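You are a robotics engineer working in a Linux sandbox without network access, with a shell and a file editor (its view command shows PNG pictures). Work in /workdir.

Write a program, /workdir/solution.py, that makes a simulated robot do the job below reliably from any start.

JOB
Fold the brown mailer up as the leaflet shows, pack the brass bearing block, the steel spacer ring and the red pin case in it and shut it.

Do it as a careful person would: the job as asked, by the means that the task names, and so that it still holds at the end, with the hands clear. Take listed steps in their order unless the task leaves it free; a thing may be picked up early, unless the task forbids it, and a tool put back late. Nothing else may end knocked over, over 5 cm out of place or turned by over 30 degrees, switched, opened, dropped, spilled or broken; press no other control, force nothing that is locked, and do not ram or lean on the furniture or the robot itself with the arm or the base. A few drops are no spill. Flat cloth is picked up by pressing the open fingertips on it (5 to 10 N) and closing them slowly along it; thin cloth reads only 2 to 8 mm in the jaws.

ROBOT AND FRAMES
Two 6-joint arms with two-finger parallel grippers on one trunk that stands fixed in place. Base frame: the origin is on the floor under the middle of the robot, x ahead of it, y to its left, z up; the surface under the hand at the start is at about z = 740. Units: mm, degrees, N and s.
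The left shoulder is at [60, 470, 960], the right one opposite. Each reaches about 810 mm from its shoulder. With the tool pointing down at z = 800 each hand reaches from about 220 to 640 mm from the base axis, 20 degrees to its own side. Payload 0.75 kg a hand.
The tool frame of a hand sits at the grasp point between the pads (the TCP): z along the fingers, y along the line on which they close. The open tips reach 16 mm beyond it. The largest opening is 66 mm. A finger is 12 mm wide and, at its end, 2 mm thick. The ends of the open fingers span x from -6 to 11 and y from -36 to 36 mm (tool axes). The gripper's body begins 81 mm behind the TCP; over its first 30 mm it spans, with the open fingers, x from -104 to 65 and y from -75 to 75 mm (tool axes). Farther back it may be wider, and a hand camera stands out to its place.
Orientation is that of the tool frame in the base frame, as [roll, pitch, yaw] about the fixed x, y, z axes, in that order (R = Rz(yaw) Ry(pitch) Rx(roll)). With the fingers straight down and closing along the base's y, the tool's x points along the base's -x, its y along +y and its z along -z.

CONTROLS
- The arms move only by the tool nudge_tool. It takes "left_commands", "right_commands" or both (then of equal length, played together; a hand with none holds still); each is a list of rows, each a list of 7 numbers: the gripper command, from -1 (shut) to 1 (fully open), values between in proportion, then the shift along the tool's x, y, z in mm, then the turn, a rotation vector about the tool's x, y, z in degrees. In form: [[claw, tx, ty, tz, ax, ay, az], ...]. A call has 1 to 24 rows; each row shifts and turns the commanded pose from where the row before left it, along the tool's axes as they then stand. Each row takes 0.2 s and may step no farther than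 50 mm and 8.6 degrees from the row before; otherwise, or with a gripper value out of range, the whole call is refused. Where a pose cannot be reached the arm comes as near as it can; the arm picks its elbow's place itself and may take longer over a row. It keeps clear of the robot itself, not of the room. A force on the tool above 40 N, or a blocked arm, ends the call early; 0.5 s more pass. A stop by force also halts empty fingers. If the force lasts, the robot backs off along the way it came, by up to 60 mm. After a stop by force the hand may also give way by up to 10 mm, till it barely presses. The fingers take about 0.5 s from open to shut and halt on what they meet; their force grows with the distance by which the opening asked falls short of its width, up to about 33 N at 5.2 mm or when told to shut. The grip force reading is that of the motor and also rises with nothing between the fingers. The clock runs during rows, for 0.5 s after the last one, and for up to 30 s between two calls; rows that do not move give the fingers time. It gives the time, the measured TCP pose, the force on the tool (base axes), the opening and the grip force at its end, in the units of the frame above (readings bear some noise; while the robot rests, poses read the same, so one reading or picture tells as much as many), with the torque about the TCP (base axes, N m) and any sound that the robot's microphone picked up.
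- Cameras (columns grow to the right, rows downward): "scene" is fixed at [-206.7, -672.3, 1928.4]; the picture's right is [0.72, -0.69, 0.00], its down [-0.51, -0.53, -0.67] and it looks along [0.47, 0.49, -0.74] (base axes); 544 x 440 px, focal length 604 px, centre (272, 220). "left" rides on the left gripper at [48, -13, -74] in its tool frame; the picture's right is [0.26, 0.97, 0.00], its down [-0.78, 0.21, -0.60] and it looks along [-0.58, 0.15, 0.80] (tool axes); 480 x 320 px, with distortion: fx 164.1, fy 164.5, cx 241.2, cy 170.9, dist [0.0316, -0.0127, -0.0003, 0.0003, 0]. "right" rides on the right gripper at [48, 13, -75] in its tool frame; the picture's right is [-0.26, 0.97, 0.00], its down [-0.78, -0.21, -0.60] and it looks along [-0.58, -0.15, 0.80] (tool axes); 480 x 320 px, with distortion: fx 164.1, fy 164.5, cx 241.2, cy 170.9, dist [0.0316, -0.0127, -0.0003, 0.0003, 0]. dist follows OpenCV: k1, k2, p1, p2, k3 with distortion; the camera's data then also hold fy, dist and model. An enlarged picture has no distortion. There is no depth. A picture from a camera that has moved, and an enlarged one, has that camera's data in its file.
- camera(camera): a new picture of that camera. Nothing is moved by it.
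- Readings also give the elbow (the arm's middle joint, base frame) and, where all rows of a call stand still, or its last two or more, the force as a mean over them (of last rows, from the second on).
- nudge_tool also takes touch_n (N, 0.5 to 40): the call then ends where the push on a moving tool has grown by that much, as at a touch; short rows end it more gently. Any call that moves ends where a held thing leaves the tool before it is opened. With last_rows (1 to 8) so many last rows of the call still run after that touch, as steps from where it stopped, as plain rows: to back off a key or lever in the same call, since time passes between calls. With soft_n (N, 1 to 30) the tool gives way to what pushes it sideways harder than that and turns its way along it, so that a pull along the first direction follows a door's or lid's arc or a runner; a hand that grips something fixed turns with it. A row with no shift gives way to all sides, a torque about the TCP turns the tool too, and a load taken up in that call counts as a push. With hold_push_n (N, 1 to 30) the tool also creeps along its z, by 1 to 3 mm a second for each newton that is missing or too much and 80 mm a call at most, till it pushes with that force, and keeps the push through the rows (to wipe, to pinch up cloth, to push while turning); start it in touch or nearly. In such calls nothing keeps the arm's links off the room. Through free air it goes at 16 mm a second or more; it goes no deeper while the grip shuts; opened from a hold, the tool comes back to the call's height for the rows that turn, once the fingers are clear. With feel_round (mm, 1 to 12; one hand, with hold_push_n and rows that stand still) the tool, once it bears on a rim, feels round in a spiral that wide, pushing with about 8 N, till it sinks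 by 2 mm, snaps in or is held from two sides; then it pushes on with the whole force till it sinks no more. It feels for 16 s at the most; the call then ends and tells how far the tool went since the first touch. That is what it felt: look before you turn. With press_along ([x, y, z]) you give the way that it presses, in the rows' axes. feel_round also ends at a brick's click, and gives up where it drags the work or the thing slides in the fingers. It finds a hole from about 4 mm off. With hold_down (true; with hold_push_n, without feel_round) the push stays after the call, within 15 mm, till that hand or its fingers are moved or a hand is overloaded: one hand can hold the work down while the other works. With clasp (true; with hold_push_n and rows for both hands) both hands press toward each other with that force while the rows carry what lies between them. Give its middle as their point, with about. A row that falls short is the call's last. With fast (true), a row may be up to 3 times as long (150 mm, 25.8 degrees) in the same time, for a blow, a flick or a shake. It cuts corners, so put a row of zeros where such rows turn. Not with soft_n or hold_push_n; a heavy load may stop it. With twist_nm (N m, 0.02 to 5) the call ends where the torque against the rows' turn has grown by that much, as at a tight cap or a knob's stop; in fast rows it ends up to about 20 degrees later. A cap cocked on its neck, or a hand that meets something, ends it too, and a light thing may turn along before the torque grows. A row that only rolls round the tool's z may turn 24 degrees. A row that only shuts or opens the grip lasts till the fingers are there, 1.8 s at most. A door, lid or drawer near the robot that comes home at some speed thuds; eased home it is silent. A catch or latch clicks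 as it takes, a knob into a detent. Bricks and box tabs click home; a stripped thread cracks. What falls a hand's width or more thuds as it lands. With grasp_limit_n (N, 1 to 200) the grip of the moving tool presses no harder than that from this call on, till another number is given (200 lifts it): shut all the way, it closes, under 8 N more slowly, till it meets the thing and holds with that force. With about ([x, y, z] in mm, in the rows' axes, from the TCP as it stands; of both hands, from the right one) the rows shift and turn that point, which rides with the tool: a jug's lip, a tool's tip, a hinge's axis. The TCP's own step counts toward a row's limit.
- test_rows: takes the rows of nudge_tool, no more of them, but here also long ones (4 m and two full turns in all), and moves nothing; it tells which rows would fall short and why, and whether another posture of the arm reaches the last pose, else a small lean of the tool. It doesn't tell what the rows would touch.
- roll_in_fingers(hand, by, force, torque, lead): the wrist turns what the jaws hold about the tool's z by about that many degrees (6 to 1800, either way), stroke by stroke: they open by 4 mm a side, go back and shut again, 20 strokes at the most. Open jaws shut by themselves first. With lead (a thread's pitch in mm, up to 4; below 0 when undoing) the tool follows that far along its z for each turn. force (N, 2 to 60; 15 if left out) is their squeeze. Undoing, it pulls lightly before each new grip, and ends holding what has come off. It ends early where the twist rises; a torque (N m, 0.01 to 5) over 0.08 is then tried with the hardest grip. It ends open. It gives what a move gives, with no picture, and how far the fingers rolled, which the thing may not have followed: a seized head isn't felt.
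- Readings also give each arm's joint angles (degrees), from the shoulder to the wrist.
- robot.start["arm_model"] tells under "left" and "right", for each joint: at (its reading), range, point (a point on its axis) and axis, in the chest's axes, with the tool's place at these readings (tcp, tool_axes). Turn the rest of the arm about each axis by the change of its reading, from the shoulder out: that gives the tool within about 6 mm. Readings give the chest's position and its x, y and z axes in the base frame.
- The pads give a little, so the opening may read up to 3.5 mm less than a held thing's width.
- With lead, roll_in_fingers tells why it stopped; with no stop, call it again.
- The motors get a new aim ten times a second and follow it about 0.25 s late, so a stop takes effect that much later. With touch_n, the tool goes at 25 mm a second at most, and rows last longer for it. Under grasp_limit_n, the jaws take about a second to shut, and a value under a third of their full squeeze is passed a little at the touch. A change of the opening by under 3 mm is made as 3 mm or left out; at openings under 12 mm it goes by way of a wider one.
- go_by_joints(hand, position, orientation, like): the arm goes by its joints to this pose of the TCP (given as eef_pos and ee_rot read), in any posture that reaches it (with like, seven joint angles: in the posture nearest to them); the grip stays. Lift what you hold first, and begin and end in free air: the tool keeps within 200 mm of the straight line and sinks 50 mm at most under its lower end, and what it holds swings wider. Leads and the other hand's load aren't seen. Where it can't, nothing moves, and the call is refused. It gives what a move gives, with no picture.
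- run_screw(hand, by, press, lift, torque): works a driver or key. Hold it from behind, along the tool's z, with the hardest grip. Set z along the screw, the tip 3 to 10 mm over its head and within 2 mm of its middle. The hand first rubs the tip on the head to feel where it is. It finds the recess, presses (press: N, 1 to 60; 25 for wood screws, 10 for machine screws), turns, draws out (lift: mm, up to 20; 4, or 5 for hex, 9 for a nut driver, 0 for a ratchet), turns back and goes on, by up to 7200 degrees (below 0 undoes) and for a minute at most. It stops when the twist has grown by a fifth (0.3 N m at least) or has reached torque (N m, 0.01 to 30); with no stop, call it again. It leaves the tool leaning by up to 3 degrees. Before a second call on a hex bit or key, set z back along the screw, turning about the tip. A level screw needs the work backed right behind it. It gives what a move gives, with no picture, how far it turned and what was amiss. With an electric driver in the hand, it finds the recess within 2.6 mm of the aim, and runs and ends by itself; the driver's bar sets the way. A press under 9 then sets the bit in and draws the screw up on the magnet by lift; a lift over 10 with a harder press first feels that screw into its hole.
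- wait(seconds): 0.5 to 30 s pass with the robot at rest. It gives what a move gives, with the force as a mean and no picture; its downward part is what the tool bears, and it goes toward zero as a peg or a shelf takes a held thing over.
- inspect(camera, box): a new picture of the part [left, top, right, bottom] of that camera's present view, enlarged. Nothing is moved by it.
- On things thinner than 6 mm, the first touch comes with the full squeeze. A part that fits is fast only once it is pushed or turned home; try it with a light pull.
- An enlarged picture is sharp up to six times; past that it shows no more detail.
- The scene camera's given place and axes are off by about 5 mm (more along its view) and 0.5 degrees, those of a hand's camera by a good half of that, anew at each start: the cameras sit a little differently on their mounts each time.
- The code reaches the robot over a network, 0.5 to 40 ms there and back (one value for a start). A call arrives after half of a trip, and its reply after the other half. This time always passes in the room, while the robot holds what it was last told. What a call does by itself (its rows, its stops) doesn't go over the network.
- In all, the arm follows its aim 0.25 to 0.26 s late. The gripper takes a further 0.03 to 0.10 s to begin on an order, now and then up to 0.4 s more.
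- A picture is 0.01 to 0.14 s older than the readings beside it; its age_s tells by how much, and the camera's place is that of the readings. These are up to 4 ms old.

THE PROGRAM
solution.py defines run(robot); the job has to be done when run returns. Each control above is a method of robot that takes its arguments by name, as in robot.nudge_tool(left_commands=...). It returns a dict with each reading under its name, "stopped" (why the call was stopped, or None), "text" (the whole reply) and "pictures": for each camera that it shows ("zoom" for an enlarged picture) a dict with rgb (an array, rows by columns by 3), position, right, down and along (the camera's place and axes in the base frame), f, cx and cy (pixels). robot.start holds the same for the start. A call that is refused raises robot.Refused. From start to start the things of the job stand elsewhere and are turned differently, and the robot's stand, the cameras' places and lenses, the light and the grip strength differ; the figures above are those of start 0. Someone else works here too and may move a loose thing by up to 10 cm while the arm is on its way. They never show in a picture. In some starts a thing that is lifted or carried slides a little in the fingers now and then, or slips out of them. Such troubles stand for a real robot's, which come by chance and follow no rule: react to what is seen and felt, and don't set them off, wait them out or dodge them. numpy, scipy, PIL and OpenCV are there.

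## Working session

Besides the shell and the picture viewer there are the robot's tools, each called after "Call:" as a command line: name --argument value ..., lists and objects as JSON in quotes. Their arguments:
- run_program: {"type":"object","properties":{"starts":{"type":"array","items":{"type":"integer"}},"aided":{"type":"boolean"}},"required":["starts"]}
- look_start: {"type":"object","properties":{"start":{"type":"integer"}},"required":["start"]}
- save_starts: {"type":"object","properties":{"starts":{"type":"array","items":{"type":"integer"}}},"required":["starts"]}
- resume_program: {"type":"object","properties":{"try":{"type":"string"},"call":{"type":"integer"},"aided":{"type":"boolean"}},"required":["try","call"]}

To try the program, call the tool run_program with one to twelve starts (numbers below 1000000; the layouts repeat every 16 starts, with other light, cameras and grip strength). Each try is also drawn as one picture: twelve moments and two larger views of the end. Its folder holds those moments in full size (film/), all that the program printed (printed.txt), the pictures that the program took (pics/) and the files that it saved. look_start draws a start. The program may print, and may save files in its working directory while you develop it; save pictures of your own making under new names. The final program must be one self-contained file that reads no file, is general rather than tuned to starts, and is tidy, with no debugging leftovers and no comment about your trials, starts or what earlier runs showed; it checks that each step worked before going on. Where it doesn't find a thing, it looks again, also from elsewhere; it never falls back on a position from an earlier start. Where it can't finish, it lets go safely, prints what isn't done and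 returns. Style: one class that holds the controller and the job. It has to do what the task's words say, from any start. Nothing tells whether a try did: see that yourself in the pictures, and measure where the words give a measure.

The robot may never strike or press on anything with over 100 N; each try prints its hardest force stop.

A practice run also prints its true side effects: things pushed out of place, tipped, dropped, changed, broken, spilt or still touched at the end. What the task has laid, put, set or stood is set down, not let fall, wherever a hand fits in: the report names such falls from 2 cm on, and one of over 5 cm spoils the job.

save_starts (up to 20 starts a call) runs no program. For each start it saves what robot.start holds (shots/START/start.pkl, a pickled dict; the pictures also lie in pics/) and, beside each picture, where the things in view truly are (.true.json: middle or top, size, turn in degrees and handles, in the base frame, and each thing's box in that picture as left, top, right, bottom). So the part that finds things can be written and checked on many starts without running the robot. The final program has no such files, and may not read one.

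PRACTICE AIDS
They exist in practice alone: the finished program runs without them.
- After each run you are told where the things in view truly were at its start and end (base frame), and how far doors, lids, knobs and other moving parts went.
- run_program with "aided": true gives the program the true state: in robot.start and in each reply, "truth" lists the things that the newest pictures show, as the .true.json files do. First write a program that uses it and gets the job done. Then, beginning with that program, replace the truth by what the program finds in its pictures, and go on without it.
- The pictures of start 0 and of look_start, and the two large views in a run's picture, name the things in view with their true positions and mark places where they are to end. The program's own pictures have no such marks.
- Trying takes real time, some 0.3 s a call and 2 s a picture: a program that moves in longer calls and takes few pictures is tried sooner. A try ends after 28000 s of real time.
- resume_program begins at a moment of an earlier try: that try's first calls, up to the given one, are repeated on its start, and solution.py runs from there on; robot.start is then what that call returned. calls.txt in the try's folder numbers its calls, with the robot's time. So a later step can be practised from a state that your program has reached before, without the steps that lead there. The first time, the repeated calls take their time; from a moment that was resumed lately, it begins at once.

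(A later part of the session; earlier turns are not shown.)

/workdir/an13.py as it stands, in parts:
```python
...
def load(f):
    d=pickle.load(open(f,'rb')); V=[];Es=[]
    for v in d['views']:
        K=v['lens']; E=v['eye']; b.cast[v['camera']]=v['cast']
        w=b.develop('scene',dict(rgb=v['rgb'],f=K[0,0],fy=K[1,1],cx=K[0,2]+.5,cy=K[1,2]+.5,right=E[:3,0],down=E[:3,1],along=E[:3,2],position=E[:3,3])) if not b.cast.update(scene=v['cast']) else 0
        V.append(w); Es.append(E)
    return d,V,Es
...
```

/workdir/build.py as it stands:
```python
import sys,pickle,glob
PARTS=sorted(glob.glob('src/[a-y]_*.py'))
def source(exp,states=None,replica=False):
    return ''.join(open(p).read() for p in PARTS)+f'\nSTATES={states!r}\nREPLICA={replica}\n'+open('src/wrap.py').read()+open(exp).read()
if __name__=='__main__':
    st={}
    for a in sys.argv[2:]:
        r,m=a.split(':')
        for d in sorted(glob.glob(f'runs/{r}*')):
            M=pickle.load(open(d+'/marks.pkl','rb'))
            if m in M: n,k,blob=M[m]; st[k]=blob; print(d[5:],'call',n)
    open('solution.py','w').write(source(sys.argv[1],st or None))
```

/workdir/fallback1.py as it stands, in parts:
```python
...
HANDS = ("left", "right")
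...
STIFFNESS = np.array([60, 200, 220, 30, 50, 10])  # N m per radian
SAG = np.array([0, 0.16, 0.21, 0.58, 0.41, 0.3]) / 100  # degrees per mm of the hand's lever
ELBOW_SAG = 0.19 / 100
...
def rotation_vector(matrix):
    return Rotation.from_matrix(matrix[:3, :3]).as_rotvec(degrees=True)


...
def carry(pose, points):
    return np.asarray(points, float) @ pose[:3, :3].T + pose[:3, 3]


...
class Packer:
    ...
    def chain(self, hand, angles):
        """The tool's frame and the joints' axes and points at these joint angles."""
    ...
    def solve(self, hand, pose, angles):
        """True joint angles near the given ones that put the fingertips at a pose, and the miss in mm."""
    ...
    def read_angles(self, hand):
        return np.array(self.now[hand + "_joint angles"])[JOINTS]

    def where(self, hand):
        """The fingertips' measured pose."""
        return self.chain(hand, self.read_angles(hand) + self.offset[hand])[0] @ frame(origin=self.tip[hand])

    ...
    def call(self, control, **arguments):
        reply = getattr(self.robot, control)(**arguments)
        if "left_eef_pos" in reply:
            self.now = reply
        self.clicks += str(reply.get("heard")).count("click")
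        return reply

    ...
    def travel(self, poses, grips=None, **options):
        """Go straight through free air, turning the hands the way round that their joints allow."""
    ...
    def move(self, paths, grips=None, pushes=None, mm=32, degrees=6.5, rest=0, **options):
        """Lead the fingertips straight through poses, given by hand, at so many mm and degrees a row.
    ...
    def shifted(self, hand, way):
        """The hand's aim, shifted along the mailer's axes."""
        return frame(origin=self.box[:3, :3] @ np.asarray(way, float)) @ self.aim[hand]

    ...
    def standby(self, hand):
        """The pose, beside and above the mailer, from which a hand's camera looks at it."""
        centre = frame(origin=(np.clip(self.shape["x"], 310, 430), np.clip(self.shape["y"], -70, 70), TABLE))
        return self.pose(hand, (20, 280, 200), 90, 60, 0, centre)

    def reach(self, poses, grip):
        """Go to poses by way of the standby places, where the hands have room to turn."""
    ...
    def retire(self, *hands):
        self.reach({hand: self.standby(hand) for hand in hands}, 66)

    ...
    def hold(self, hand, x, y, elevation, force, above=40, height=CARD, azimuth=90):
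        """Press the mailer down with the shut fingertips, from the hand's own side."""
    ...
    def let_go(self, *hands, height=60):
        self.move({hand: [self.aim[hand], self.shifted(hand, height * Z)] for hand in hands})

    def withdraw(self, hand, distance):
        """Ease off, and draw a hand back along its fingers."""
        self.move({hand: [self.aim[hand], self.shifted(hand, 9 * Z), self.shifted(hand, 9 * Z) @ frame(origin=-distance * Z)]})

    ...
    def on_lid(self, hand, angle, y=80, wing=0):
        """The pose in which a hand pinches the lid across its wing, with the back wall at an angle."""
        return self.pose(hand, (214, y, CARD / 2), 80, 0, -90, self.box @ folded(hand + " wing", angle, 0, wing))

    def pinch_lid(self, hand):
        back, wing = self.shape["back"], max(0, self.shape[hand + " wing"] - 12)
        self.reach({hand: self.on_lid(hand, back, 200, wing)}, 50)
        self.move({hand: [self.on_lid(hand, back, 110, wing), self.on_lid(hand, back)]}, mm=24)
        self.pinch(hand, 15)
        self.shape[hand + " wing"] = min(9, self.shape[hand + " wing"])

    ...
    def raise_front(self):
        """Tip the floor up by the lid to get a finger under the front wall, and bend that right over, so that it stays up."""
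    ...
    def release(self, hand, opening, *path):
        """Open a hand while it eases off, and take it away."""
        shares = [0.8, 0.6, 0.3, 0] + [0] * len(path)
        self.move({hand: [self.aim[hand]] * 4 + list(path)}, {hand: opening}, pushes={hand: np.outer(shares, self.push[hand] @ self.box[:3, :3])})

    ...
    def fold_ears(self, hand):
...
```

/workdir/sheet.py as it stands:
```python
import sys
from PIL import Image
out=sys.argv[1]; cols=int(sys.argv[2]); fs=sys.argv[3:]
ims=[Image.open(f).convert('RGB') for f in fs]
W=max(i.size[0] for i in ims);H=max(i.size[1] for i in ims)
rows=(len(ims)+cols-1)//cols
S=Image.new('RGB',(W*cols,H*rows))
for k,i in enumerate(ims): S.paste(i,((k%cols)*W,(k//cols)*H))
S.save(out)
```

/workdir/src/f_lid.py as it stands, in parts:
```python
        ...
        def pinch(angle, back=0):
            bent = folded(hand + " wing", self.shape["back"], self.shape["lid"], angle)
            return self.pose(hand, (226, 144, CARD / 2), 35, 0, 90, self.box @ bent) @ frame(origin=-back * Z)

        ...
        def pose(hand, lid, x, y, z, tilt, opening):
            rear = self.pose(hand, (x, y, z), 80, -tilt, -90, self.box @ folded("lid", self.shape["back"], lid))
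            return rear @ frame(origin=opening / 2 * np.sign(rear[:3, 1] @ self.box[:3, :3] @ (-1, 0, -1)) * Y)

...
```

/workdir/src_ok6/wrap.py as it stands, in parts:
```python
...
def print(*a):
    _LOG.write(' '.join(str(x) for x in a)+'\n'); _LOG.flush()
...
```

```bash
cd /workdir; cat > lf.py <<'EOF'
"""dev: when does the leaflet move? lf.py run_dir"""
import cv2,glob,numpy as np,json,sys
for d in sys.argv[1:]:
    fs=sorted(glob.glob(d+'/pics/*_scene.png')+glob.glob(d+'/pics/*_zoom.png'))
    c0=json.load(open(sorted(glob.glob(d+'/pics/*_scene.json'))[0]))
    def rect(f):
        import os
        j=f[:-3]+'json'; c=json.load(open(j)) if os.path.exists(j) else c0
        X0=float(os.environ.get('X0',645))
        v,u=np.mgrid[130:255:1.,-200:200:1.]; P=np.dstack([X0+v*.73,u,740+v])-c['position']
        z=P@c['along']; m=np.dstack([c['cx']+c['f']*(P@c['right'])/z,c['cy']+c['f']*(P@c['down'])/z]).astype(np.float32)
        return cv2.remap(cv2.imread(f,0),m,None,cv2.INTER_LINEAR).astype(np.float32)
    fs=[f for f in fs if 'scene' in f]
    ref=rect(fs[1])[15:-15,60:-60]; out=[]; last=None
    for f in fs:
        r=cv2.matchTemplate(rect(f),ref,cv2.TM_CCOEFF_NORMED); _,s,_,p=cv2.minMaxLoc(r)
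        if s>.6 and p!=last: out.append(f'{f.split("/")[-1][:3]}:{p[0]-60},{p[1]-15}'); last=p
        if s>.6: n=f.split("/")[-1][:3]; out.append(n) if len(out) and ':' in out[-1] else out.__setitem__(-1,n)
    print(d,*out)
EOF
python3 lf.py runs/063_start{100,103,7,111,19}; grep MARK runs/063_start100/log.txt | awk '{printf "%s:%s ",$2,$3}'; ls runs/063_start100/pics | grep scene.png | cut -c1-3 | tr '\n' ' '
```

```text
runs/063_start100 000:0,0 203 219:-5,5 219 222:-6,5 662
runs/063_start103 000:0,0 224 240:-3,4 240 243:-4,5 679
runs/063_start7 000:0,0 204 220:-2,2 220 223:-2,3 660
runs/063_start111 000:0,0 245 260:0,1 694
runs/063_start19 000:0,0 234 250:-2,2 694
0:24 1:49 2:72 3:73 4:99 5:145 6:200 7:233 8:267 9:330 10:392 11:407 12:438 13:468 14:499 15:519 16:538 17:557 18:577 19:616 000 007 187 203 219 222 321 324 333 350 352 354 356 386 389 398 413 415 417 419 440 551 554 570 573 589 592 608 610 612 633 635 640 643 646 648 651 654 662 
```

```bash
cd /workdir; for r in 063_start100 063_start103 063_start109 059_start19 063_start19; do echo "== $r"; awk '/MARK 5/{p=1} /MARK 6/{p=0} p' runs/$r/log.txt | tail -n +3| cut -c1-180; done; python3 sheet.py pics/a.png 2 runs/063_start100/pics/{203,219}_scene.png
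```

```text
== 063_start100
159 tipped    l[-126  22  77] e[-2. -2.2 -0. ] f[-4 8 2] g66 r[149 -78 125] e[-0.3 -0.6 1.4] f[-11 -3  4] g2 box(-3,3,0) tilt6 B62 lid-1
172 fit 0.05 x 466(+4) y -21(-4) yaw -13(-0) F 6(-4)
174 broken    l[-96 23 37] e[-2.7 0.7 -4.2] f[0 -1 3] g66 r[-27 -76  3] e[2.9 -0.7 0.5] f[-1 -2 14] g0 box(2,2,-3) F20 B74
184 fit 0.06 x 476(+3) y -19(-4) yaw -14(+0) F 16(-1)
185 132       l[-5 21 61] e[-2.2 -1.4 0.7] f[-14  9  4] g66 r[25 -95  2] e[5.2 0.1 -0. ] f[-1 -2 14] g0 box(18,5,-9) F106
187 fit 0.10 x 495(-0) y -23(-4) yaw -24(-1)
189 152       l[2 11 48] e[-7.8 -10.8  2.5] f[-21  7  9] g66 r[23 -94  2] e[5.9 0.4 -0.2] f[-1 -1 14] g0 box(2,4,-1) F140 B73 lfe-8 rfe-8
191 held      l[3 11 46] e[-6.3 -10.7  0. ] f[-13  3  8] g66 r[23 -94  2] e[5.8 0.2 -0.3] f[0 -1 14] g0 box(2,5,-1) F142 lfe-14 rfe-14
199 fit 0.03 x 496(-0) y -22(-4) yaw -26(+0) F 87(+3) B 73(-0)
== 063_start103
178 tipped    l[-125  25  76] e[-1.8 0.7 -0.6] f[-4 8 2] g66 r[148 -78 123] e[-2.3 -0.2 0.4] f[-12 -4  6] g2 box(4,-0,-0) tilt7 B62 lid0 lw10
190 fit 0.06 x 466(-1) y -21(+1) yaw -14(+0) F 9(-3)
192 broken    l[-97 22 37] e[-3.7 -0.2 -4.2] f[1 0 2] g66 r[-27 -75  3] e[2.  0.8 -0.1] f[2 0 11] g0 box(7,-1,-3) F22 B74
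202 fit 0.06 x 476(-1) y -19(+1) yaw -15(+1) F 16(-2)
203 132       l[-5 20 59] e[-2.1 -2.4 -0.8] f[-14  9  5] g66 r[23 -95  2] e[1.7 -0. -0.9] f[-2 -1 14] g0 box(17,1,-8) F115 B73 lO2
205 fit 0.10 x 490(-2) y -20(+2) yaw -23(+0)
207 152       l[2 12 47] e[-7.5 -10.4  0.9] f[-22  7  9] g66 r[22 -96  2] e[2.4 -0.4 -1. ] f[-1 -1 15] g0 box(6,-1,-1) F141 lfe-10 rfe-10
209 held      l[4 13 46] e[-5.4 -9.4 0.1] f[-12  2  8] g66 r[23 -96  3] e[3.7 -0.2 -0.5] f[0 -1 15] g0 box(7,-1,-2) lfe-15 rfe-15
217 fit 0.03 x 492(-2) y -20(+3) yaw -24(+1) F 71(-13) B 72(-0)
== 063_start109
180 tipped    l[-119  24  78] e[-0.2 -1.5 1.3] f[-4 7 2] g66 r[153 -79 124] e[0.1 -0.3 2. ] f[-11 -4  4] g2 box(-0,-1,1) tilt6 B62 lid-0 lw9
192 fit 0.04 x 460(+1) y -23(-1) yaw -13(-0) F 9(-1)
194 broken    l[-96 24 38] e[-2.  1.7 -3.3] f[1 -1 3] g66 r[-27 -73  4] e[1.1 0.7 0.1] f[-2 -1 12] g0 box(4,-0,-3) F20 B74
204 fit 0.05 x 469(+3) y -21(-0) yaw -14(-0) F 16(-2)
205 132       l[-3 20 63] e[-0.5 -1.6 2.8] f[-13  9  4] g66 r[26 -95  3] e[4.4 -1. -0.2] f[0 -1 15] g0 box(19,-0,-10) F106
207 fit 0.06 x 488(+1) y -26(-0) yaw -24(+0)
209 152       l[5 14 49] e[-4.9 -8.2 2.7] f[-21  7 10] g66 r[22 -92  3] e[4.8 -0.4 -0.4] f[0 0 13] g0 box(4,1,-2) F139 B73 lfe-7 rfe-7
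211 held      l[6 14 48] e[-3.7 -8.1 1.7] f[-11  2  7] g66 r[23 -93  3] e[5.2 -0.8 -0.3] f[1 0 14] g0 box(4,1,-2) F141 lfe-12 rfe-12
219 fit 0.02 x 489(+1) y -23(-0) yaw -27(+0) F 87(+3) B 73(-0)
== 059_start19
185 tipped    l[-121  21  79] e[-2.1 -5.7 1.7] f[-4 8 3] g66 r[152 -78 123] e[-0.8 -0.7 1.2] f[-12 -5  5] g2 box(-1,4,1) tilt7 B63 lid-1 lbe-0 lw18
197 fit 0.05 x 463(+2) y -18(-3) yaw -12(-1) F 9(-1)
199 broken    l[-98 18 38] e[-3.9 -3.6 -3.5] f[-2 -1 3] g66 r[-29 -79  5] e[2.1 0.7 0.2] f[-1 -2 15] g0 box(1,2,-1) F21 B75
209 fit 0.05 x 472(+2) y -15(-3) yaw -13(-0) F 17(-1)
210 132       l[-4 19 60] e[-0.9 -2.7 0.4] f[-15  9  5] g66 r[25 -96  4] e[3.1 -0.6 -0.9] f[-1 1 16] g0 box(23,5,-12) F101 B73
212 fit 0.08 x 496(+1) y -20(-4) yaw -26(-1)
214 152       l[1 8 46] e[-9. -13.8  0.1] f[-25  6 11] g66 r[22 -95  4] e[4.1 -0.3 -0.9] f[0 1 15] g0 box(-2,4,1) F142 lfe-13 rfe-13
216 held      l[3 8 45] e[-6.9 -14.  -0.4] f[-13  2  8] g66 r[21 -95  4] e[3.7 -0.3 -0.8] f[1 0 15] g0 box(-1,3,1) F145 lfe-23 rfe-23
224 fit 0.03 x 493(+1) y -17(-4) yaw -27(-1) F 90(+4) B 73(-1)
== 063_start19
189 tipped    l[-121  21  78] e[-1.5 -1.7 0.6] f[-4 7 3] g66 r[155 -80 121] e[-1.1 0.5 1.5] f[-10 -5  3] g2 box(0,5,1) tilt7 B62 lid-0 lw9
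201 fit 0.06 x 465(+2) y -15(-4) yaw -13(-1) F 8(-1)
203 broken    l[-96 21 38] e[-1.9 -1.4 -3. ] f[2 -2 3] g66 r[-32 -78  4] e[0.2 1.9 -0.5] f[0 1 10] g0 box(4,1,-3) F20 B73
213 fit 0.09 x 475(+2) y -11(-4) yaw -14(-0) F 16(-0)
214 132       l[-5 18 59] e[-2.5 -3.7 -0.5] f[-15  7  6] g66 r[25 -97  4] e[3.4 -0.5 -0.3] f[0 0 12] g0 box(22,4,-11) F100 B71
216 fit 0.11 x 498(+1) y -18(-5) yaw -25(-0)
218 152       l[0 9 45] e[-9.2 -13.4 -0.4] f[-26  7 12] g66 r[21 -95  4] e[4.6 -0.5 -0.6] f[0 0 13] g0 box(-2,3,0) F142 lfe-13 rfe-13
220 held      l[2 9 44] e[-7.1 -12.9 -2.3] f[-15  2  8] g66 r[20 -95  4] e[4.3 -0.4 -0.4] f[0 0 12] g0 box(-2,3,0) F145 lfe-24 rfe-24
228 fit 0.03 x 495(+1) y -12(-5) yaw -27(-1) F 90(+4) B 71(-0)
```

View /workdir/pics/a.png

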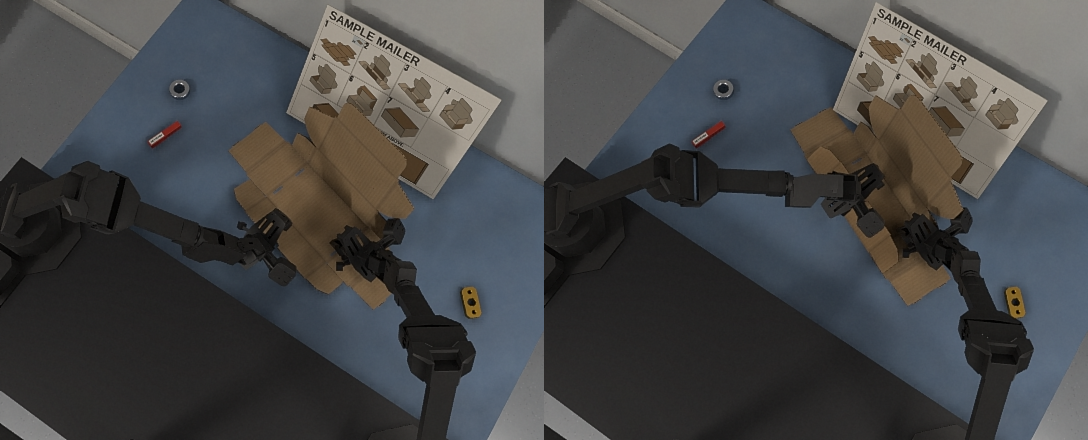

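```bash
cd /workdir; cat > dev/h2.py <<'EOF'
def experiment(b):
    def lag(tag):
        b.call('wait',seconds=.5)
        print(tag,*[f"{h[0]} {(b.where(h)-b.aim[h])[:3,3]} rot{rotation_vector(b.aim[h][:3,:3].T@b.where(h)[:3,:3])}" for h in HANDS])
    def wander(tag):
        b.retire(*HANDS) if not b.adrift else b.move({h:b.standby(h) for h in HANDS})
        b.move({h:[b.shifted(h,(30,0,30)),b.aim[h]] for h in HANDS}); lag(tag)
    wander('before')
    for k in range(2):
        b.pinch_lid('left'); b.pinch('left',200); lag('pinched')
        rows=[[-1,0,0,0.5,0,0,0]]*8
        b.move({'left':[b.shifted('left',(0,3,0)),b.aim['left']]},mm=.6,grasp_limit_n=2+3*k); print('adrift',b.adrift); lag('stopped')
        b.release('left',50,b.on_lid('left',b.shape['back'],200))
        ad=set(b.adrift); b.adrift.clear()
        b.travel({h:b.standby(h) for h in HANDS}); wander('after')
        b.adrift=set(HANDS); b.retire(*HANDS); wander('synced')
EOF
python3 build.py dev/h2.py 059_start7:5
```

```text
059_start7 call 148
```

Call:
resume_program --try "059_start7" --call 148 --aided true

```text
start 7: the program ran to its end; ended at 286 s after 61 calls; force stops 0; side effects: none; picture: runs/064_start7/film.png
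truly, at the start (base frame, mm): brown mailer middle [273.0, -67.0, 741.0], turned -94.0 degrees; brass bearing block middle [398.0, -409.0, 748.0], turned -21.0 degrees; brown mailer inside top [277.0, -67.0, 743.0], turned -94.0 degrees; steel spacer ring middle [375.0, 348.0, 748.0], turned 83.0 degrees; red pin case middle [524.0, 370.0, 749.0], turned -155.0 degrees; brown mailer left inner wall middle [287.0, 157.0, 741.0], turned to 0.0 degrees (shut 90.0, open 0.0); brown mailer left wall top middle [285.0, 118.0, 741.0], turned to 0.0 degrees (shut 90.0, open 0.0); brown mailer left outer wall middle [282.0, 78.0, 741.0], turned to 0.0 degrees (shut 90.0, open 0.0); brown mailer left back ear middle [383.0, 61.0, 741.0], turned to 0.0 degrees (shut 90.0, open 0.0); brown mailer back wall middle [376.0, -73.0, 741.0], turned to -0.0 degrees (shut 90.0, open 0.0); brown mailer front wall middle [170.0, -60.0, 741.0], turned to 0.0 degrees (shut 90.0, open 0.0); brown mailer left front ear middle [180.0, 75.0, 741.0], turned to -0.0 degrees (shut 90.0, open 0.0); brown mailer right outer wall middle [263.0, -211.0, 741.0], turned to -0.0 degrees (shut 90.0, open 0.0); brown mailer right back ear middle [365.0, -208.0, 741.0], turned to 0.0 degrees (shut 90.0, open 0.0); brown mailer left lid wing middle [485.0, 44.0, 741.0], turned to 0.0 degrees (shut 90.0, open 0.0); brown mailer right front ear middle [162.0, -195.0, 741.0], turned to -0.0 degrees (shut 90.0, open 0.0)
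truly, at the end (base frame, mm): brown mailer middle [463.0, 9.0, 741.0], turned -85.0 degrees; brass bearing block middle [398.0, -409.0, 748.0], turned -21.0 degrees; brown mailer inside top [467.0, 9.0, 743.0], turned -85.0 degrees; steel spacer ring middle [385.0, 433.0, 748.0], turned 103.0 degrees; red pin case middle [558.0, 431.0, 749.0], turned -41.0 degrees; brown mailer left lid wing middle [543.0, 140.0, 878.0], turned to 9.0 degrees (shut 90.0, open 0.0); brown mailer right lid wing middle [568.0, -108.0, 877.0], turned to 0.9 degrees (shut 90.0, open 0.0); brown mailer left inner wall middle [444.0, 232.0, 743.0], turned to 0.4 degrees (shut 90.0, open 0.0); brown mailer right inner wall middle [481.0, -215.0, 742.0], turned to 0.0 degrees (shut 90.0, open 0.0); brown mailer left wall top middle [447.0, 193.0, 742.0], turned to 0.5 degrees (shut 90.0, open 0.0); brown mailer right wall top middle [478.0, -176.0, 742.0], turned to 0.0 degrees (shut 90.0, open 0.0); brown mailer left back ear middle [526.0, 149.0, 776.0], turned to -1.0 degrees (shut 90.0, open 0.0); brown mailer left outer wall middle [451.0, 153.0, 742.0], turned to 0.2 degrees (shut 90.0, open 0.0); brown mailer right outer wall middle [475.0, -136.0, 742.0], turned to 0.0 degrees (shut 90.0, open 0.0); brown mailer right back ear middle [548.0, -120.0, 776.0], turned to -1.0 degrees (shut 90.0, open 0.0); brown mailer right front ear middle [373.0, -134.0, 742.0], turned to 0.7 degrees (shut 90.0, open 0.0)
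truly, parts that move: brown mailer left inner wall turns from 90 (shut) to 0 (open) degrees: 0 at the start, 0 to 0.4 on the way, 0.4 at the end; brown mailer left wall top turns from 90 (shut) to 0 (open) degrees: 0 at the start, 0 to 0.5 on the way, 0.5 at the end; brown mailer left outer wall turns from 90 (shut) to 0 (open) degrees: 0 at the start, 0 to 0.2 on the way, 0.2 at the end; brown mailer left back ear turns from 90 (shut) to 0 (open) degrees: 0 at the start, -1.1 to 0 on the way, -1 at the end; brown mailer back wall turns from 90 (shut) to 0 (open) degrees: -0 at the start, -0 to 78.9 on the way, 77.4 at the end; brown mailer front wall turns from 90 (shut) to 0 (open) degrees: 0 at the start, 0 to 0 on the way, 0 at the end; brown mailer left front ear turns from 90 (shut) to 0 (open) degrees: -0 at the start, -0 to -0 on the way, -0 at the end; brown mailer right outer wall turns from 90 (shut) to 0 (open) degrees: -0 at the start, -0 to -0 on the way, 0 at the end
```

```bash
cd /workdir; cut -c1-200 runs/064_start7/log.txt
```

```text
before l [ 0.1 -0.6 -1. ] rot[-0.2  0.1  0.3] r [0.2 1.1 1.4] rot[ 0.3 -0.2 -0.4]
pinched l [ 0.7 -1.6  0.8] rot[ 0.2  0.2 -0.3] r [-1.6  1.4  2.1] rot[ 0.3 -0.2 -0.4]
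adrift set()
stopped l [ 0.4 -0.7  0.7] rot[ 0.1  0.3 -0.2] r [-1.6  1.4  2.1] rot[ 0.3 -0.2 -0.4]
after l [1.  0.5 0.7] rot[-0.1  0.  -0.2] r [-0.6  0.5  1.1] rot[0.1 0.  0.1]
synced l [-0.3 -0.9 -0.2] rot[ 0.1  0.  -0. ] r [2.9 1.1 1.8] rot[ 0.2 -0.1 -0. ]
pinched l [ 1.9 -2.2  0.8] rot[ 0.   0.2 -0.1] r [0.7 2.4 1.8] rot[ 0.  -0.2 -0.2]
adrift set()
stopped l [ 1.7 -1.2  0.7] rot[ 0.1  0.5 -0.2] r [0.8 2.4 2.6] rot[ 0.1 -0.2 -0.3]
after l [ 0.8 -0.9 -0.2] rot[-0.2  0.   0.1] r [1.1 0.8 1.3] rot[ 0.1  0.1 -0. ]
synced l [0.4 0.4 0.6] rot[-0.1 -0.   0.3] r [-0.2  0.5 -0.2] rot[ 0.2 -0.2  0.2]
time 285.9
```

```bash
cd /workdir; cat > dev/h2.py <<'EOF'
def experiment(b):
    def lag(tag):
        b.call('wait',seconds=.5)
        print(tag,*[f"{h[0]} {(b.where(h)-b.aim[h])[:3,3]} rot{rotation_vector(b.aim[h][:3,:3].T@b.where(h)[:3,:3])}" for h in HANDS])
    def wander(tag):
        b.move({h:[b.shifted(h,(30,0,30)),b.aim[h]] for h in HANDS}); lag(tag)
    def after():
        b.adrift.clear(); b.travel({h:b.standby(h) for h in HANDS}); wander('after')
        b.adrift=set(HANDS); b.retire(*HANDS); wander('synced')
    h0=b.halted
    def halted(*hands):
        print('  at stop',*[f"{h[0]} {(b.where(h)-b.aim[h])[:3,3]}" for h in hands]); h0(*hands); lag('  halted')
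    b.halted=halted
    b.hold('right',30,60,44,force=9)
    b.pinch_lid('left'); b.release('left',20); b.pinch('left',3); lag('pinched')
    b.move({'left':b.on_lid('left',b.shape['back'],200)},mm=10); lag('stopped')
    b.release('left',50); b.withdraw('right',130); after()
    b.reach({'left':b.pose('left',(-10,330,25),90,70,90)},0)
    try: b.move({'left':b.shifted('left',-35*Z)},touch_n=8)
    except Trouble as e: print(e)
    b.let_go('left'); after()
EOF
python3 build.py dev/h2.py 059_start7:5
```

```text
059_start7 call 148
```

Call:
resume_program --try "059_start7" --call 148 --aided true

```text
start 7: the program ran to its end; ended at 283 s after 47 calls; force stops 0; side effects: none; picture: runs/065_start7/film.png
truly, at the start (base frame, mm): brown mailer middle [273.0, -67.0, 741.0], turned -94.0 degrees; brass bearing block middle [398.0, -409.0, 748.0], turned -21.0 degrees; brown mailer inside top [277.0, -67.0, 743.0], turned -94.0 degrees; steel spacer ring middle [375.0, 348.0, 748.0], turned 83.0 degrees; red pin case middle [524.0, 370.0, 749.0], turned -155.0 degrees; brown mailer left inner wall middle [287.0, 157.0, 741.0], turned to 0.0 degrees (shut 90.0, open 0.0); brown mailer left wall top middle [285.0, 118.0, 741.0], turned to 0.0 degrees (shut 90.0, open 0.0); brown mailer left outer wall middle [282.0, 78.0, 741.0], turned to 0.0 degrees (shut 90.0, open 0.0); brown mailer left back ear middle [383.0, 61.0, 741.0], turned to 0.0 degrees (shut 90.0, open 0.0); brown mailer back wall middle [376.0, -73.0, 741.0], turned to -0.0 degrees (shut 90.0, open 0.0); brown mailer front wall middle [170.0, -60.0, 741.0], turned to 0.0 degrees (shut 90.0, open 0.0); brown mailer left front ear middle [180.0, 75.0, 741.0], turned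 to -0.0 degrees (shut 90.0, open 0.0); brown mailer right outer wall middle [263.0, -211.0, 741.0], turned to -0.0 degrees (shut 90.0, open 0.0); brown mailer right back ear middle [365.0, -208.0, 741.0], turned to 0.0 degrees (shut 90.0, open 0.0); brown mailer left lid wing middle [485.0, 44.0, 741.0], turned to 0.0 degrees (shut 90.0, open 0.0); brown mailer right front ear middle [162.0, -195.0, 741.0], turned to -0.0 degrees (shut 90.0, open 0.0)
truly, at the end (base frame, mm): brown mailer middle [446.0, 37.0, 741.0], turned -76.0 degrees; brass bearing block middle [398.0, -409.0, 748.0], turned -21.0 degrees; brown mailer inside top [450.0, 38.0, 743.0], turned -76.0 degrees; steel spacer ring middle [385.0, 433.0, 748.0], turned 103.0 degrees; red pin case middle [558.0, 431.0, 749.0], turned -41.0 degrees; brown mailer left lid wing middle [525.0, 185.0, 873.0], turned to -0.5 degrees (shut 90.0, open 0.0); brown mailer left back ear middle [490.0, 187.0, 775.0], turned to -1.0 degrees (shut 90.0, open 0.0); brown mailer left inner wall middle [392.0, 255.0, 742.0], turned to 0.3 degrees (shut 90.0, open 0.0); brown mailer left wall top middle [402.0, 217.0, 742.0], turned to 0.4 degrees (shut 90.0, open 0.0); brown mailer right inner wall middle [500.0, -180.0, 742.0], turned to 0.0 degrees (shut 90.0, open 0.0); brown mailer left outer wall middle [411.0, 178.0, 742.0], turned to 0.0 degrees (shut 90.0, open 0.0); brown mailer tuck flap middle [584.0, 71.0, 965.0], turned to 0.1 degrees (shut 90.0, open 0.0); brown mailer right wall top middle [490.0, -142.0, 742.0], turned to 0.0 degrees (shut 90.0, open 0.0); brown mailer lid middle [554.0, 64.0, 872.0], turned to 0.8 degrees (shut 90.0, open 0.0); brown mailer right lid wing middle [584.0, -57.0, 873.0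], turned to 1.3 degrees (shut 90.0, open 0.0); brown mailer right front ear middle [379.0, -118.0, 742.0], turned to 0.6 degrees (shut 90.0, open 0.0)
truly, parts that move: brown mailer left inner wall turns from 90 (shut) to 0 (open) degrees: 0 at the start, 0 to 0.4 on the way, 0.3 at the end; brown mailer left wall top turns from 90 (shut) to 0 (open) degrees: 0 at the start, 0 to 0.5 on the way, 0.4 at the end; brown mailer left outer wall turns from 90 (shut) to 0 (open) degrees: 0 at the start, 0 to 0 on the way, 0 at the end; brown mailer left back ear turns from 90 (shut) to 0 (open) degrees: 0 at the start, -1.1 to 0 on the way, -1 at the end; brown mailer back wall turns from 90 (shut) to 0 (open) degrees: -0 at the start, -0 to 79 on the way, 70.6 at the end; brown mailer front wall turns from 90 (shut) to 0 (open) degrees: 0 at the start, 0 to 0.3 on the way, 0.3 at the end; brown mailer left front ear turns from 90 (shut) to 0 (open) degrees: -0 at the start, -0 to 0.6 on the way, 0.6 at the end; brown mailer right outer wall turns from 90 (shut) to 0 (open) degrees: -0 at the start, -0 to 0.2 on the way, 0.1 at the end
```

```bash
cd /workdir; cut -c1-200 runs/065_start7/log.txt
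```

```text
pinched l [8.3 7.6 2.1] rot[ 1.2  0.5 -0.7] r [ 2.1 -1.  -0.2] rot[ 0.5 -0.3 -1. ]
stopped l [-11.9 -14.1  -2.9] rot[-2.1 -0.7 -0.2] r [-3.2  6.5  0.6] rot[ 0.3  0.  -1.6]
after l [ 0.2 -1.   1.1] rot[-0.1 -0.   0.2] r [-1.9  1.2  0.3] rot[ 0.2 -0.1  0.1]
synced l [ 0.9 -0.7  0.2] rot[-0.2  0.1 -0. ] r [ 1.7 -0.7  1.6] rot[0.3 0.1 0. ]
STOPPED stopped in row 2 (left hand): the force on the tool changed by as much as was asked; the commanded pose now lies on the row's line, as far along as th
  at stop l [0.1 1.1 9.8] r [0.4 0.1 1.4]
  halted l [-0.8  0.1 -0.3] rot[-0.   0.1 -0.2] r [0. 0. 0.] rot[0. 0. 0.]
a move was stopped: stopped in row 2 (left hand): the force on the tool changed by as much as was asked; the commanded pose now lies on the row's line, as far along as the tool got
after l [-1.9 -0.3  6. ] rot[-0.9  0.1  0.3] r [4.  1.1 8. ] rot[ 1.2 -0.6 -0.4]
synced l [-0.2 -0.3  0.4] rot[-0.2 -0.1 -0. ] r [0.4 0.3 0.3] rot[ 0.1 -0.3 -0.1]
time 283.0
```

```bash
cd /workdir; cat > dev/h2.py <<'EOF'
def experiment(b):
    D=[]; c0=b.call
    def call(c,**a):
        r=c0(c,**a)
        if c in('nudge_tool','wait'):
            for h in HANDS: D.append((h,b.read_angles(h),b.now[h+'_contact_force'],b.now[h+'_ft_torque'],b.sent[h].copy(),c,b.offset[h]))
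        return r
    b.call=call
    try:
        b.raise_front(); b.fold_ears('right')
    finally: pickle.dump((D,b.arm),open('eq.pkl','wb'))
EOF
python3 build.py dev/h2.py 059_start7:5
```

```text
059_start7 call 148
```

Call:
resume_program --try "059_start7" --call 148 --aided true

```text
start 7: the program ran to its end; ended at 347 s after 86 calls; force stops 0; side effects: none; picture: runs/066_start7/film.png
truly, at the start (base frame, mm): brown mailer middle [273.0, -67.0, 741.0], turned -94.0 degrees; brass bearing block middle [398.0, -409.0, 748.0], turned -21.0 degrees; brown mailer inside top [277.0, -67.0, 743.0], turned -94.0 degrees; steel spacer ring middle [375.0, 348.0, 748.0], turned 83.0 degrees; red pin case middle [524.0, 370.0, 749.0], turned -155.0 degrees; brown mailer left inner wall middle [287.0, 157.0, 741.0], turned to 0.0 degrees (shut 90.0, open 0.0); brown mailer left wall top middle [285.0, 118.0, 741.0], turned to 0.0 degrees (shut 90.0, open 0.0); brown mailer left outer wall middle [282.0, 78.0, 741.0], turned to 0.0 degrees (shut 90.0, open 0.0); brown mailer left back ear middle [383.0, 61.0, 741.0], turned to 0.0 degrees (shut 90.0, open 0.0); brown mailer back wall middle [376.0, -73.0, 741.0], turned to -0.0 degrees (shut 90.0, open 0.0); brown mailer front wall middle [170.0, -60.0, 741.0], turned to 0.0 degrees (shut 90.0, open 0.0); brown mailer left front ear middle [180.0, 75.0, 741.0], turned to -0.0 degrees (shut 90.0, open 0.0); brown mailer right outer wall middle [263.0, -211.0, 741.0], turned to -0.0 degrees (shut 90.0, open 0.0); brown mailer right back ear middle [365.0, -208.0, 741.0], turned to 0.0 degrees (shut 90.0, open 0.0); brown mailer left lid wing middle [485.0, 44.0, 741.0], turned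 to 0.0 degrees (shut 90.0, open 0.0); brown mailer right front ear middle [162.0, -195.0, 741.0], turned to -0.0 degrees (shut 90.0, open 0.0)
truly, at the end (base frame, mm): brown mailer middle [453.0, 1.0, 741.0], turned -91.0 degrees; brass bearing block middle [398.0, -409.0, 748.0], turned -21.0 degrees; brown mailer inside top [457.0, 1.0, 743.0], turned -91.0 degrees; steel spacer ring middle [385.0, 433.0, 748.0], turned 103.0 degrees; red pin case middle [558.0, 431.0, 749.0], turned -41.0 degrees; brown mailer left lid wing middle [561.0, 124.0, 874.0], turned to 9.2 degrees (shut 90.0, open 0.0); brown mailer right lid wing middle [560.0, -125.0, 873.0], turned to 1.4 degrees (shut 90.0, open 0.0); brown mailer right inner wall middle [449.0, -223.0, 742.0], turned to 0.0 degrees (shut 90.0, open 0.0); brown mailer left inner wall middle [457.0, 225.0, 742.0], turned to 0.3 degrees (shut 90.0, open 0.0); brown mailer left wall top middle [456.0, 186.0, 742.0], turned to 0.4 degrees (shut 90.0, open 0.0); brown mailer right wall top middle [449.0, -184.0, 742.0], turned to 0.0 degrees (shut 90.0, open 0.0); brown mailer left front ear middle [384.0, 138.0, 776.0], turned to -0.6 degrees (shut 90.0, open 0.0); brown mailer left back ear middle [533.0, 135.0, 775.0], turned to -1.0 degrees (shut 90.0, open 0.0); brown mailer right back ear middle [500.0, -111.0, 784.0], turned to 77.9 degrees (shut 90.0, open 0.0); brown mailer right front ear middle [409.0, -107.0, 780.0], turned to 82.1 degrees (shut 90.0, open 0.0); brown mailer left outer wall middle [455.0, 146.0, 742.0], turned to 0.2 degrees (shut 90.0, open 0.0)
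truly, parts that move: brown mailer left inner wall turns from 90 (shut) to 0 (open) degrees: 0 at the start, 0 to 0.4 on the way, 0.3 at the end; brown mailer left wall top turns from 90 (shut) to 0 (open) degrees: 0 at the start, 0 to 0.5 on the way, 0.4 at the end; brown mailer left outer wall turns from 90 (shut) to 0 (open) degrees: 0 at the start, 0 to 0.2 on the way, 0.2 at the end; brown mailer left back ear turns from 90 (shut) to 0 (open) degrees: 0 at the start, -1.1 to 0 on the way, -1 at the end; brown mailer back wall turns from 90 (shut) to 0 (open) degrees: -0 at the start, -0 to 79.5 on the way, 71.4 at the end; brown mailer front wall turns from 90 (shut) to 0 (open) degrees: 0 at the start, 0 to 140.8 on the way, 82.7 at the end; brown mailer left front ear turns from 90 (shut) to 0 (open) degrees: -0 at the start, -12.1 to 0.7 on the way, -0.6 at the end; brown mailer right outer wall turns from 90 (shut) to 0 (open) degrees: -0 at the start, -0 to 1.9 on the way, 0.2 at the end
```

```bash
cd /workdir; cat > an14.py <<'EOF'
import pickle,glob,numpy as np
exec(''.join(open(p).read() for p in sorted(glob.glob('src/[a-b]_*.py'))))
np.set_printoptions(precision=2,suppress=True,linewidth=200)
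D,arm=pickle.load(open('runs/066_start7/eq.pkl','rb'))
b=Packer.__new__(Packer); b.arm=arm; b.tip={h:np.zeros(3) for h in HANDS}
R=[];T=[];S=[];E=[]
for h,q,F,M,sent,c,off in D:
    qc,miss=b.solve(h,sent,q)
    tool,axes,points=b.chain(h,q)
    tq=-(np.cross(axes,tool[:3,3]-points)@F/1000+axes@M)
    sag=SAG*(axes*np.cross(Z,carry(tool,-110*Z)-points)).sum(1); sag[1]+=ELBOW_SAG*axes[1]@np.cross(Z,points[2]-points[1])
    R.append(qc-q); T.append(np.degrees(tq/STIFFNESS)); S.append(-sag)
    E.append([(b.chain(h,x)[0]-sent)[:3,3] for x in (q,q-sag,q-sag+T[-1])])
R,T,S,E=map(np.array,(R,T,S,E))
print(len(R),'rms',np.sqrt((E**2).mean(0)),'p95',np.percentile(np.abs(E),95,axis=0))
for j in range(6):
    A=np.c_[T[:,j],S[:,j]]; k=np.linalg.lstsq(A,R[:,j],rcond=None)[0]; print(j,k,np.std(R[:,j]-S[:,j]),np.std(R[:,j]-S[:,j]-T[:,j]),np.std(R[:,j]-A@k))
EOF
python3 an14.py
```

```text
132 rms [[ 5.9   3.83 11.75]
 [ 6.23  4.49 12.21]
 [ 9.42  8.59  6.18]] p95 [[ 9.79  6.36 20.34]
 [13.63 10.09 26.35]
 [17.74 19.17 11.8 ]]
0 [0.09 0.  ] 0.381927807016718 0.9293572091164588 0.3730060320990861
1 [0.86 0.66] 0.9145907386182095 0.47358359963116387 0.43971749588771203
2 [1.07 1.11] 0.7495063796753022 0.3294584135822242 0.32615267301013257
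3 [0.12 0.41] 0.337294364039809 0.921569442806567 0.3593793026263891
4 [0.03 0.26] 0.3000358519595204 1.5194659027791446 0.2782813108413582
5 [   0.35 -975.73] 0.4900743482338253 0.5455382720345996 0.42954832507438023
```

```bash
cd /workdir; cat >> an14.py <<'EOF'
TF=[];TM=[];Q=[]
for h,q,F,M,sent,c,off in D:
    tool,axes,points=b.chain(h,q)
    TF.append(np.degrees(-np.cross(axes,tool[:3,3]-points)@F/1000/STIFFNESS)); TM.append(np.degrees(-axes@M/STIFFNESS))
TF,TM=np.array(TF),np.array(TM)
for j in range(6):
    A=np.c_[TF[:,j],TM[:,j],S[:,j]*(j not in(0,5))]; k=np.linalg.lstsq(A,R[:,j],rcond=None)[0]; print(j,k,np.std(R[:,j]-A@k), np.std(TF[:,j]),np.std(TM[:,j]))
for name,w in (('F12',[0,1,1,0,0,0]),('F12.8',[0,.8,.8,0,0,0]),('F012',[.3,.9,1,.1,.1,0])):
    e=np.array([(b.chain(d[0],d[1]+s+np.array(w)*t)[0]-d[4])[:3,3] for d,s,t in zip(D,S,TF)]); print(name,e.mean(0),e.std(0))
EOF
python3 an14.py | tail -9
```

```text
0 [0.09 0.36 0.  ] 0.3718320137901322 0.940776340559519 0.09629164838457412
1 [0.87 0.45 0.66] 0.43952407773145125 0.8643426931960546 0.03847906536153819
2 [1.02 3.04 1.11] 0.31982398961446135 0.6144764544826271 0.03498096851048926
3 [0.1  0.58 0.47] 0.3473419687699945 0.9113855324292491 0.19040151725072615
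4 [0.02 0.85 0.35] 0.2547694409368985 1.5245894760659207 0.14201088055535632
5 [-33.26   0.41   0.  ] 0.4114669429741412 0.0032342141811841766 0.5641731312513814
F12 [ 0.14 -1.25  2.95] [2.89 2.71 4.21]
F12.8 [ 0.46 -1.35  3.69] [3.32 2.73 4.25]
F012 [ 0.18 -1.38  3.27] [3.21 3.35 4.34]
```

```bash
cd /workdir; grep -h " press " runs/05[89]*/log.txt runs/063*/log.txt | cut -c1-100; grep -h -B1 "^MARK 19" runs/059*/log.txt runs/063*/log.txt | grep fit | sed 's/.*lid/lid/' | tr '\n' ';'; grep -h " seat " runs/063*/log.txt | cut -c14-170; grep -h "^... all" runs/063*/log.txt | grep -o "[lr]T[0-9]*" | tr '\n' ' '
```

```text
598 press     l[-63 17 56] e[0.7 2. -4.8] f[3 -3 8] g64 box(-2,-0,-1) lid91 tk89
634 press     l[-63 17 58] e[0.3 2.3 -3.1] f[5 -6 9] g66 box(-2,3,-0) lid91 tk89
630 press     l[-62 17 58] e[1.6 1.8 -3. ] f[3 -3 10] g66 box(-1,3,0) lid91 tk89
611 press     l[-63 16 57] e[0.  0.6 -4.1] f[2 0 10] g64 box(2,-7,-3) lid91 tk89
639 press     l[-57 19 58] e[6.5 3.9 -3. ] f[2 1 7] g66 box(-3,-3,-2) lid91 tk89
640 press     l[-61 16 58] e[2.  1.3 -2.8] f[2 0 6] g66 box(2,2,0) lid91 tk89
620 press     l[-63 17 56] e[0.5 2. -5.1] f[3 -3 7] g64 box(9,-6,-6) lid91 tk89
699 press     l[-61 17 59] e[2.9 2. -2.1] f[2 1 9] g66 box(3,-2,-2) lid91 tk89
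652 press     l[-63 17 57] e[0.8 1.7 -4.1] f[3 -1 7] g66 box(-0,-0,-0) lid91 tk89
625 press     l[-62 16 58] e[1.1 0.7 -2.8] f[-1 6 7] g66 box(3,4,0) lid91 tk89
622 press     l[-64 17 57] e[-0.5 2.2 -4.2] f[2 2 7] g66 box(2,2,1) F89 lid91 tk89
672 press     l[-62 18 56] e[1.1 3.3 -5. ] f[2 1 7] g66 box(1,1,-0) lid91 tk89
616 press     l[-61 16 58] e[1.9 0.6 -3.2] f[4 -2 6] g66 box(4,-1,1) lid91 tk89
654 press     l[-60 19 58] e[3.9 3.7 -3.4] f[1 3 9] g66 box(8,-5,-5) lid91 tk89
606 press     l[-63 18 58] e[0.5 3. -2.8] f[-1 6 7] g66 box(-0,5,0) lid91 tk89
621 press     l[-61 17 56] e[2.7 1.9 -4.7] f[1 0 7] g66 box(3,-1,-1) lid91 tk89
621 press     l[-60 18 58] e[3.3 3.2 -3.3] f[2 3 8] g66 box(0,-1,-0) lid91 tk89
637 press     l[-63 16 57] e[0.3 1.1 -4. ] f[3 -1 7] g66 box(3,-1,-0) lid91 tk89
637 press     l[-61 18 58] e[2.7 3. -2.7] f[2 -1 8] g64 box(-0,4,-0) lid91 tk89
603 press     l[-61 17 56] e[2.2 1.8 -5.5] f[1 3 6] g66 box(4,-0,-1) lid91 tk89
lid 88(-3) tk 88(-1);lid 88(-3) tk 87(-1);lid 90(-1) tk 88(-1);lid 87(-4) tk 88(-1);lid 86(-5) tk 85(-4);lid 87(-4) tk 89(+1);lid 86(-5) tk 87(-2);lid 90(-1) tk 91(+2~10);lid 89(-2) tk 87(-1);lid 88(-3) tk 91(+2~10);lid 89(-2) tk 86(-3);lid 89(-2) tk 90(+2~10);lid 87(-4) tk 90(+2~9);lid 89(-2) tk 87(-2);lid 89(-2) tk 92(+3~10); l[-13 85 74] e[-2.7 -2.5 -1.3] f[1 -2 17] g0 r[-9 -87 72] e[0.7 1.4 -0.7] f[4 3 16] g0 box(-1,5,0) lT88 lI92 rT90 rI90
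 l[-11 85 73] e[-1.1 -3.2 -0.2] f[-3 -2 18] g0 r[-11 -88 72] e[-0.8 0.2 -0.9] f[0 1 19] g0 box(2,-3,-0) lT83 lI96 rT94 rI87
 l[-12 87 73] e[-2. -1.5 -0.4] f[-1 0 18] g0 r[-11 -84 74] e[-0.8 3.6 -0.5] f[2 3 17] g0 box(-1,1,-0) lT88 lI92 rT83 rI96
 l[-11 85 70] e[-0.8 -2.8 -1.1] f[3 -3 18] g0 r[-11 -90 75] e[-1.2 -2.1 -0. ] f[0 1 16] g0 box(3,-2,-0) B89 lT91 lI90 rI98
 l[-9 87 72] e[1.1 -1.3 0. ] f[2 -2 17] g0 r[-10 -84 73] e[0.4 4.3 -0. ] f[0 -1 21] g0 box(-1,5,0) lT89 lI90 rT95 rI86
 l[-10 85 73] e[-0.3 -3.5 -0. ] f[1 -3 19] g0 r[-12 -87 71] e[-2.4 1. -1.3] f[-3 1 18] g0 box(4,-0,-1) B89 lT88 lI92 rT92 rI87
lT88 rT90 lT84 rT93 lT88 rT84 lT91 rT82 lT89 rT94 lT88 rT93 
```

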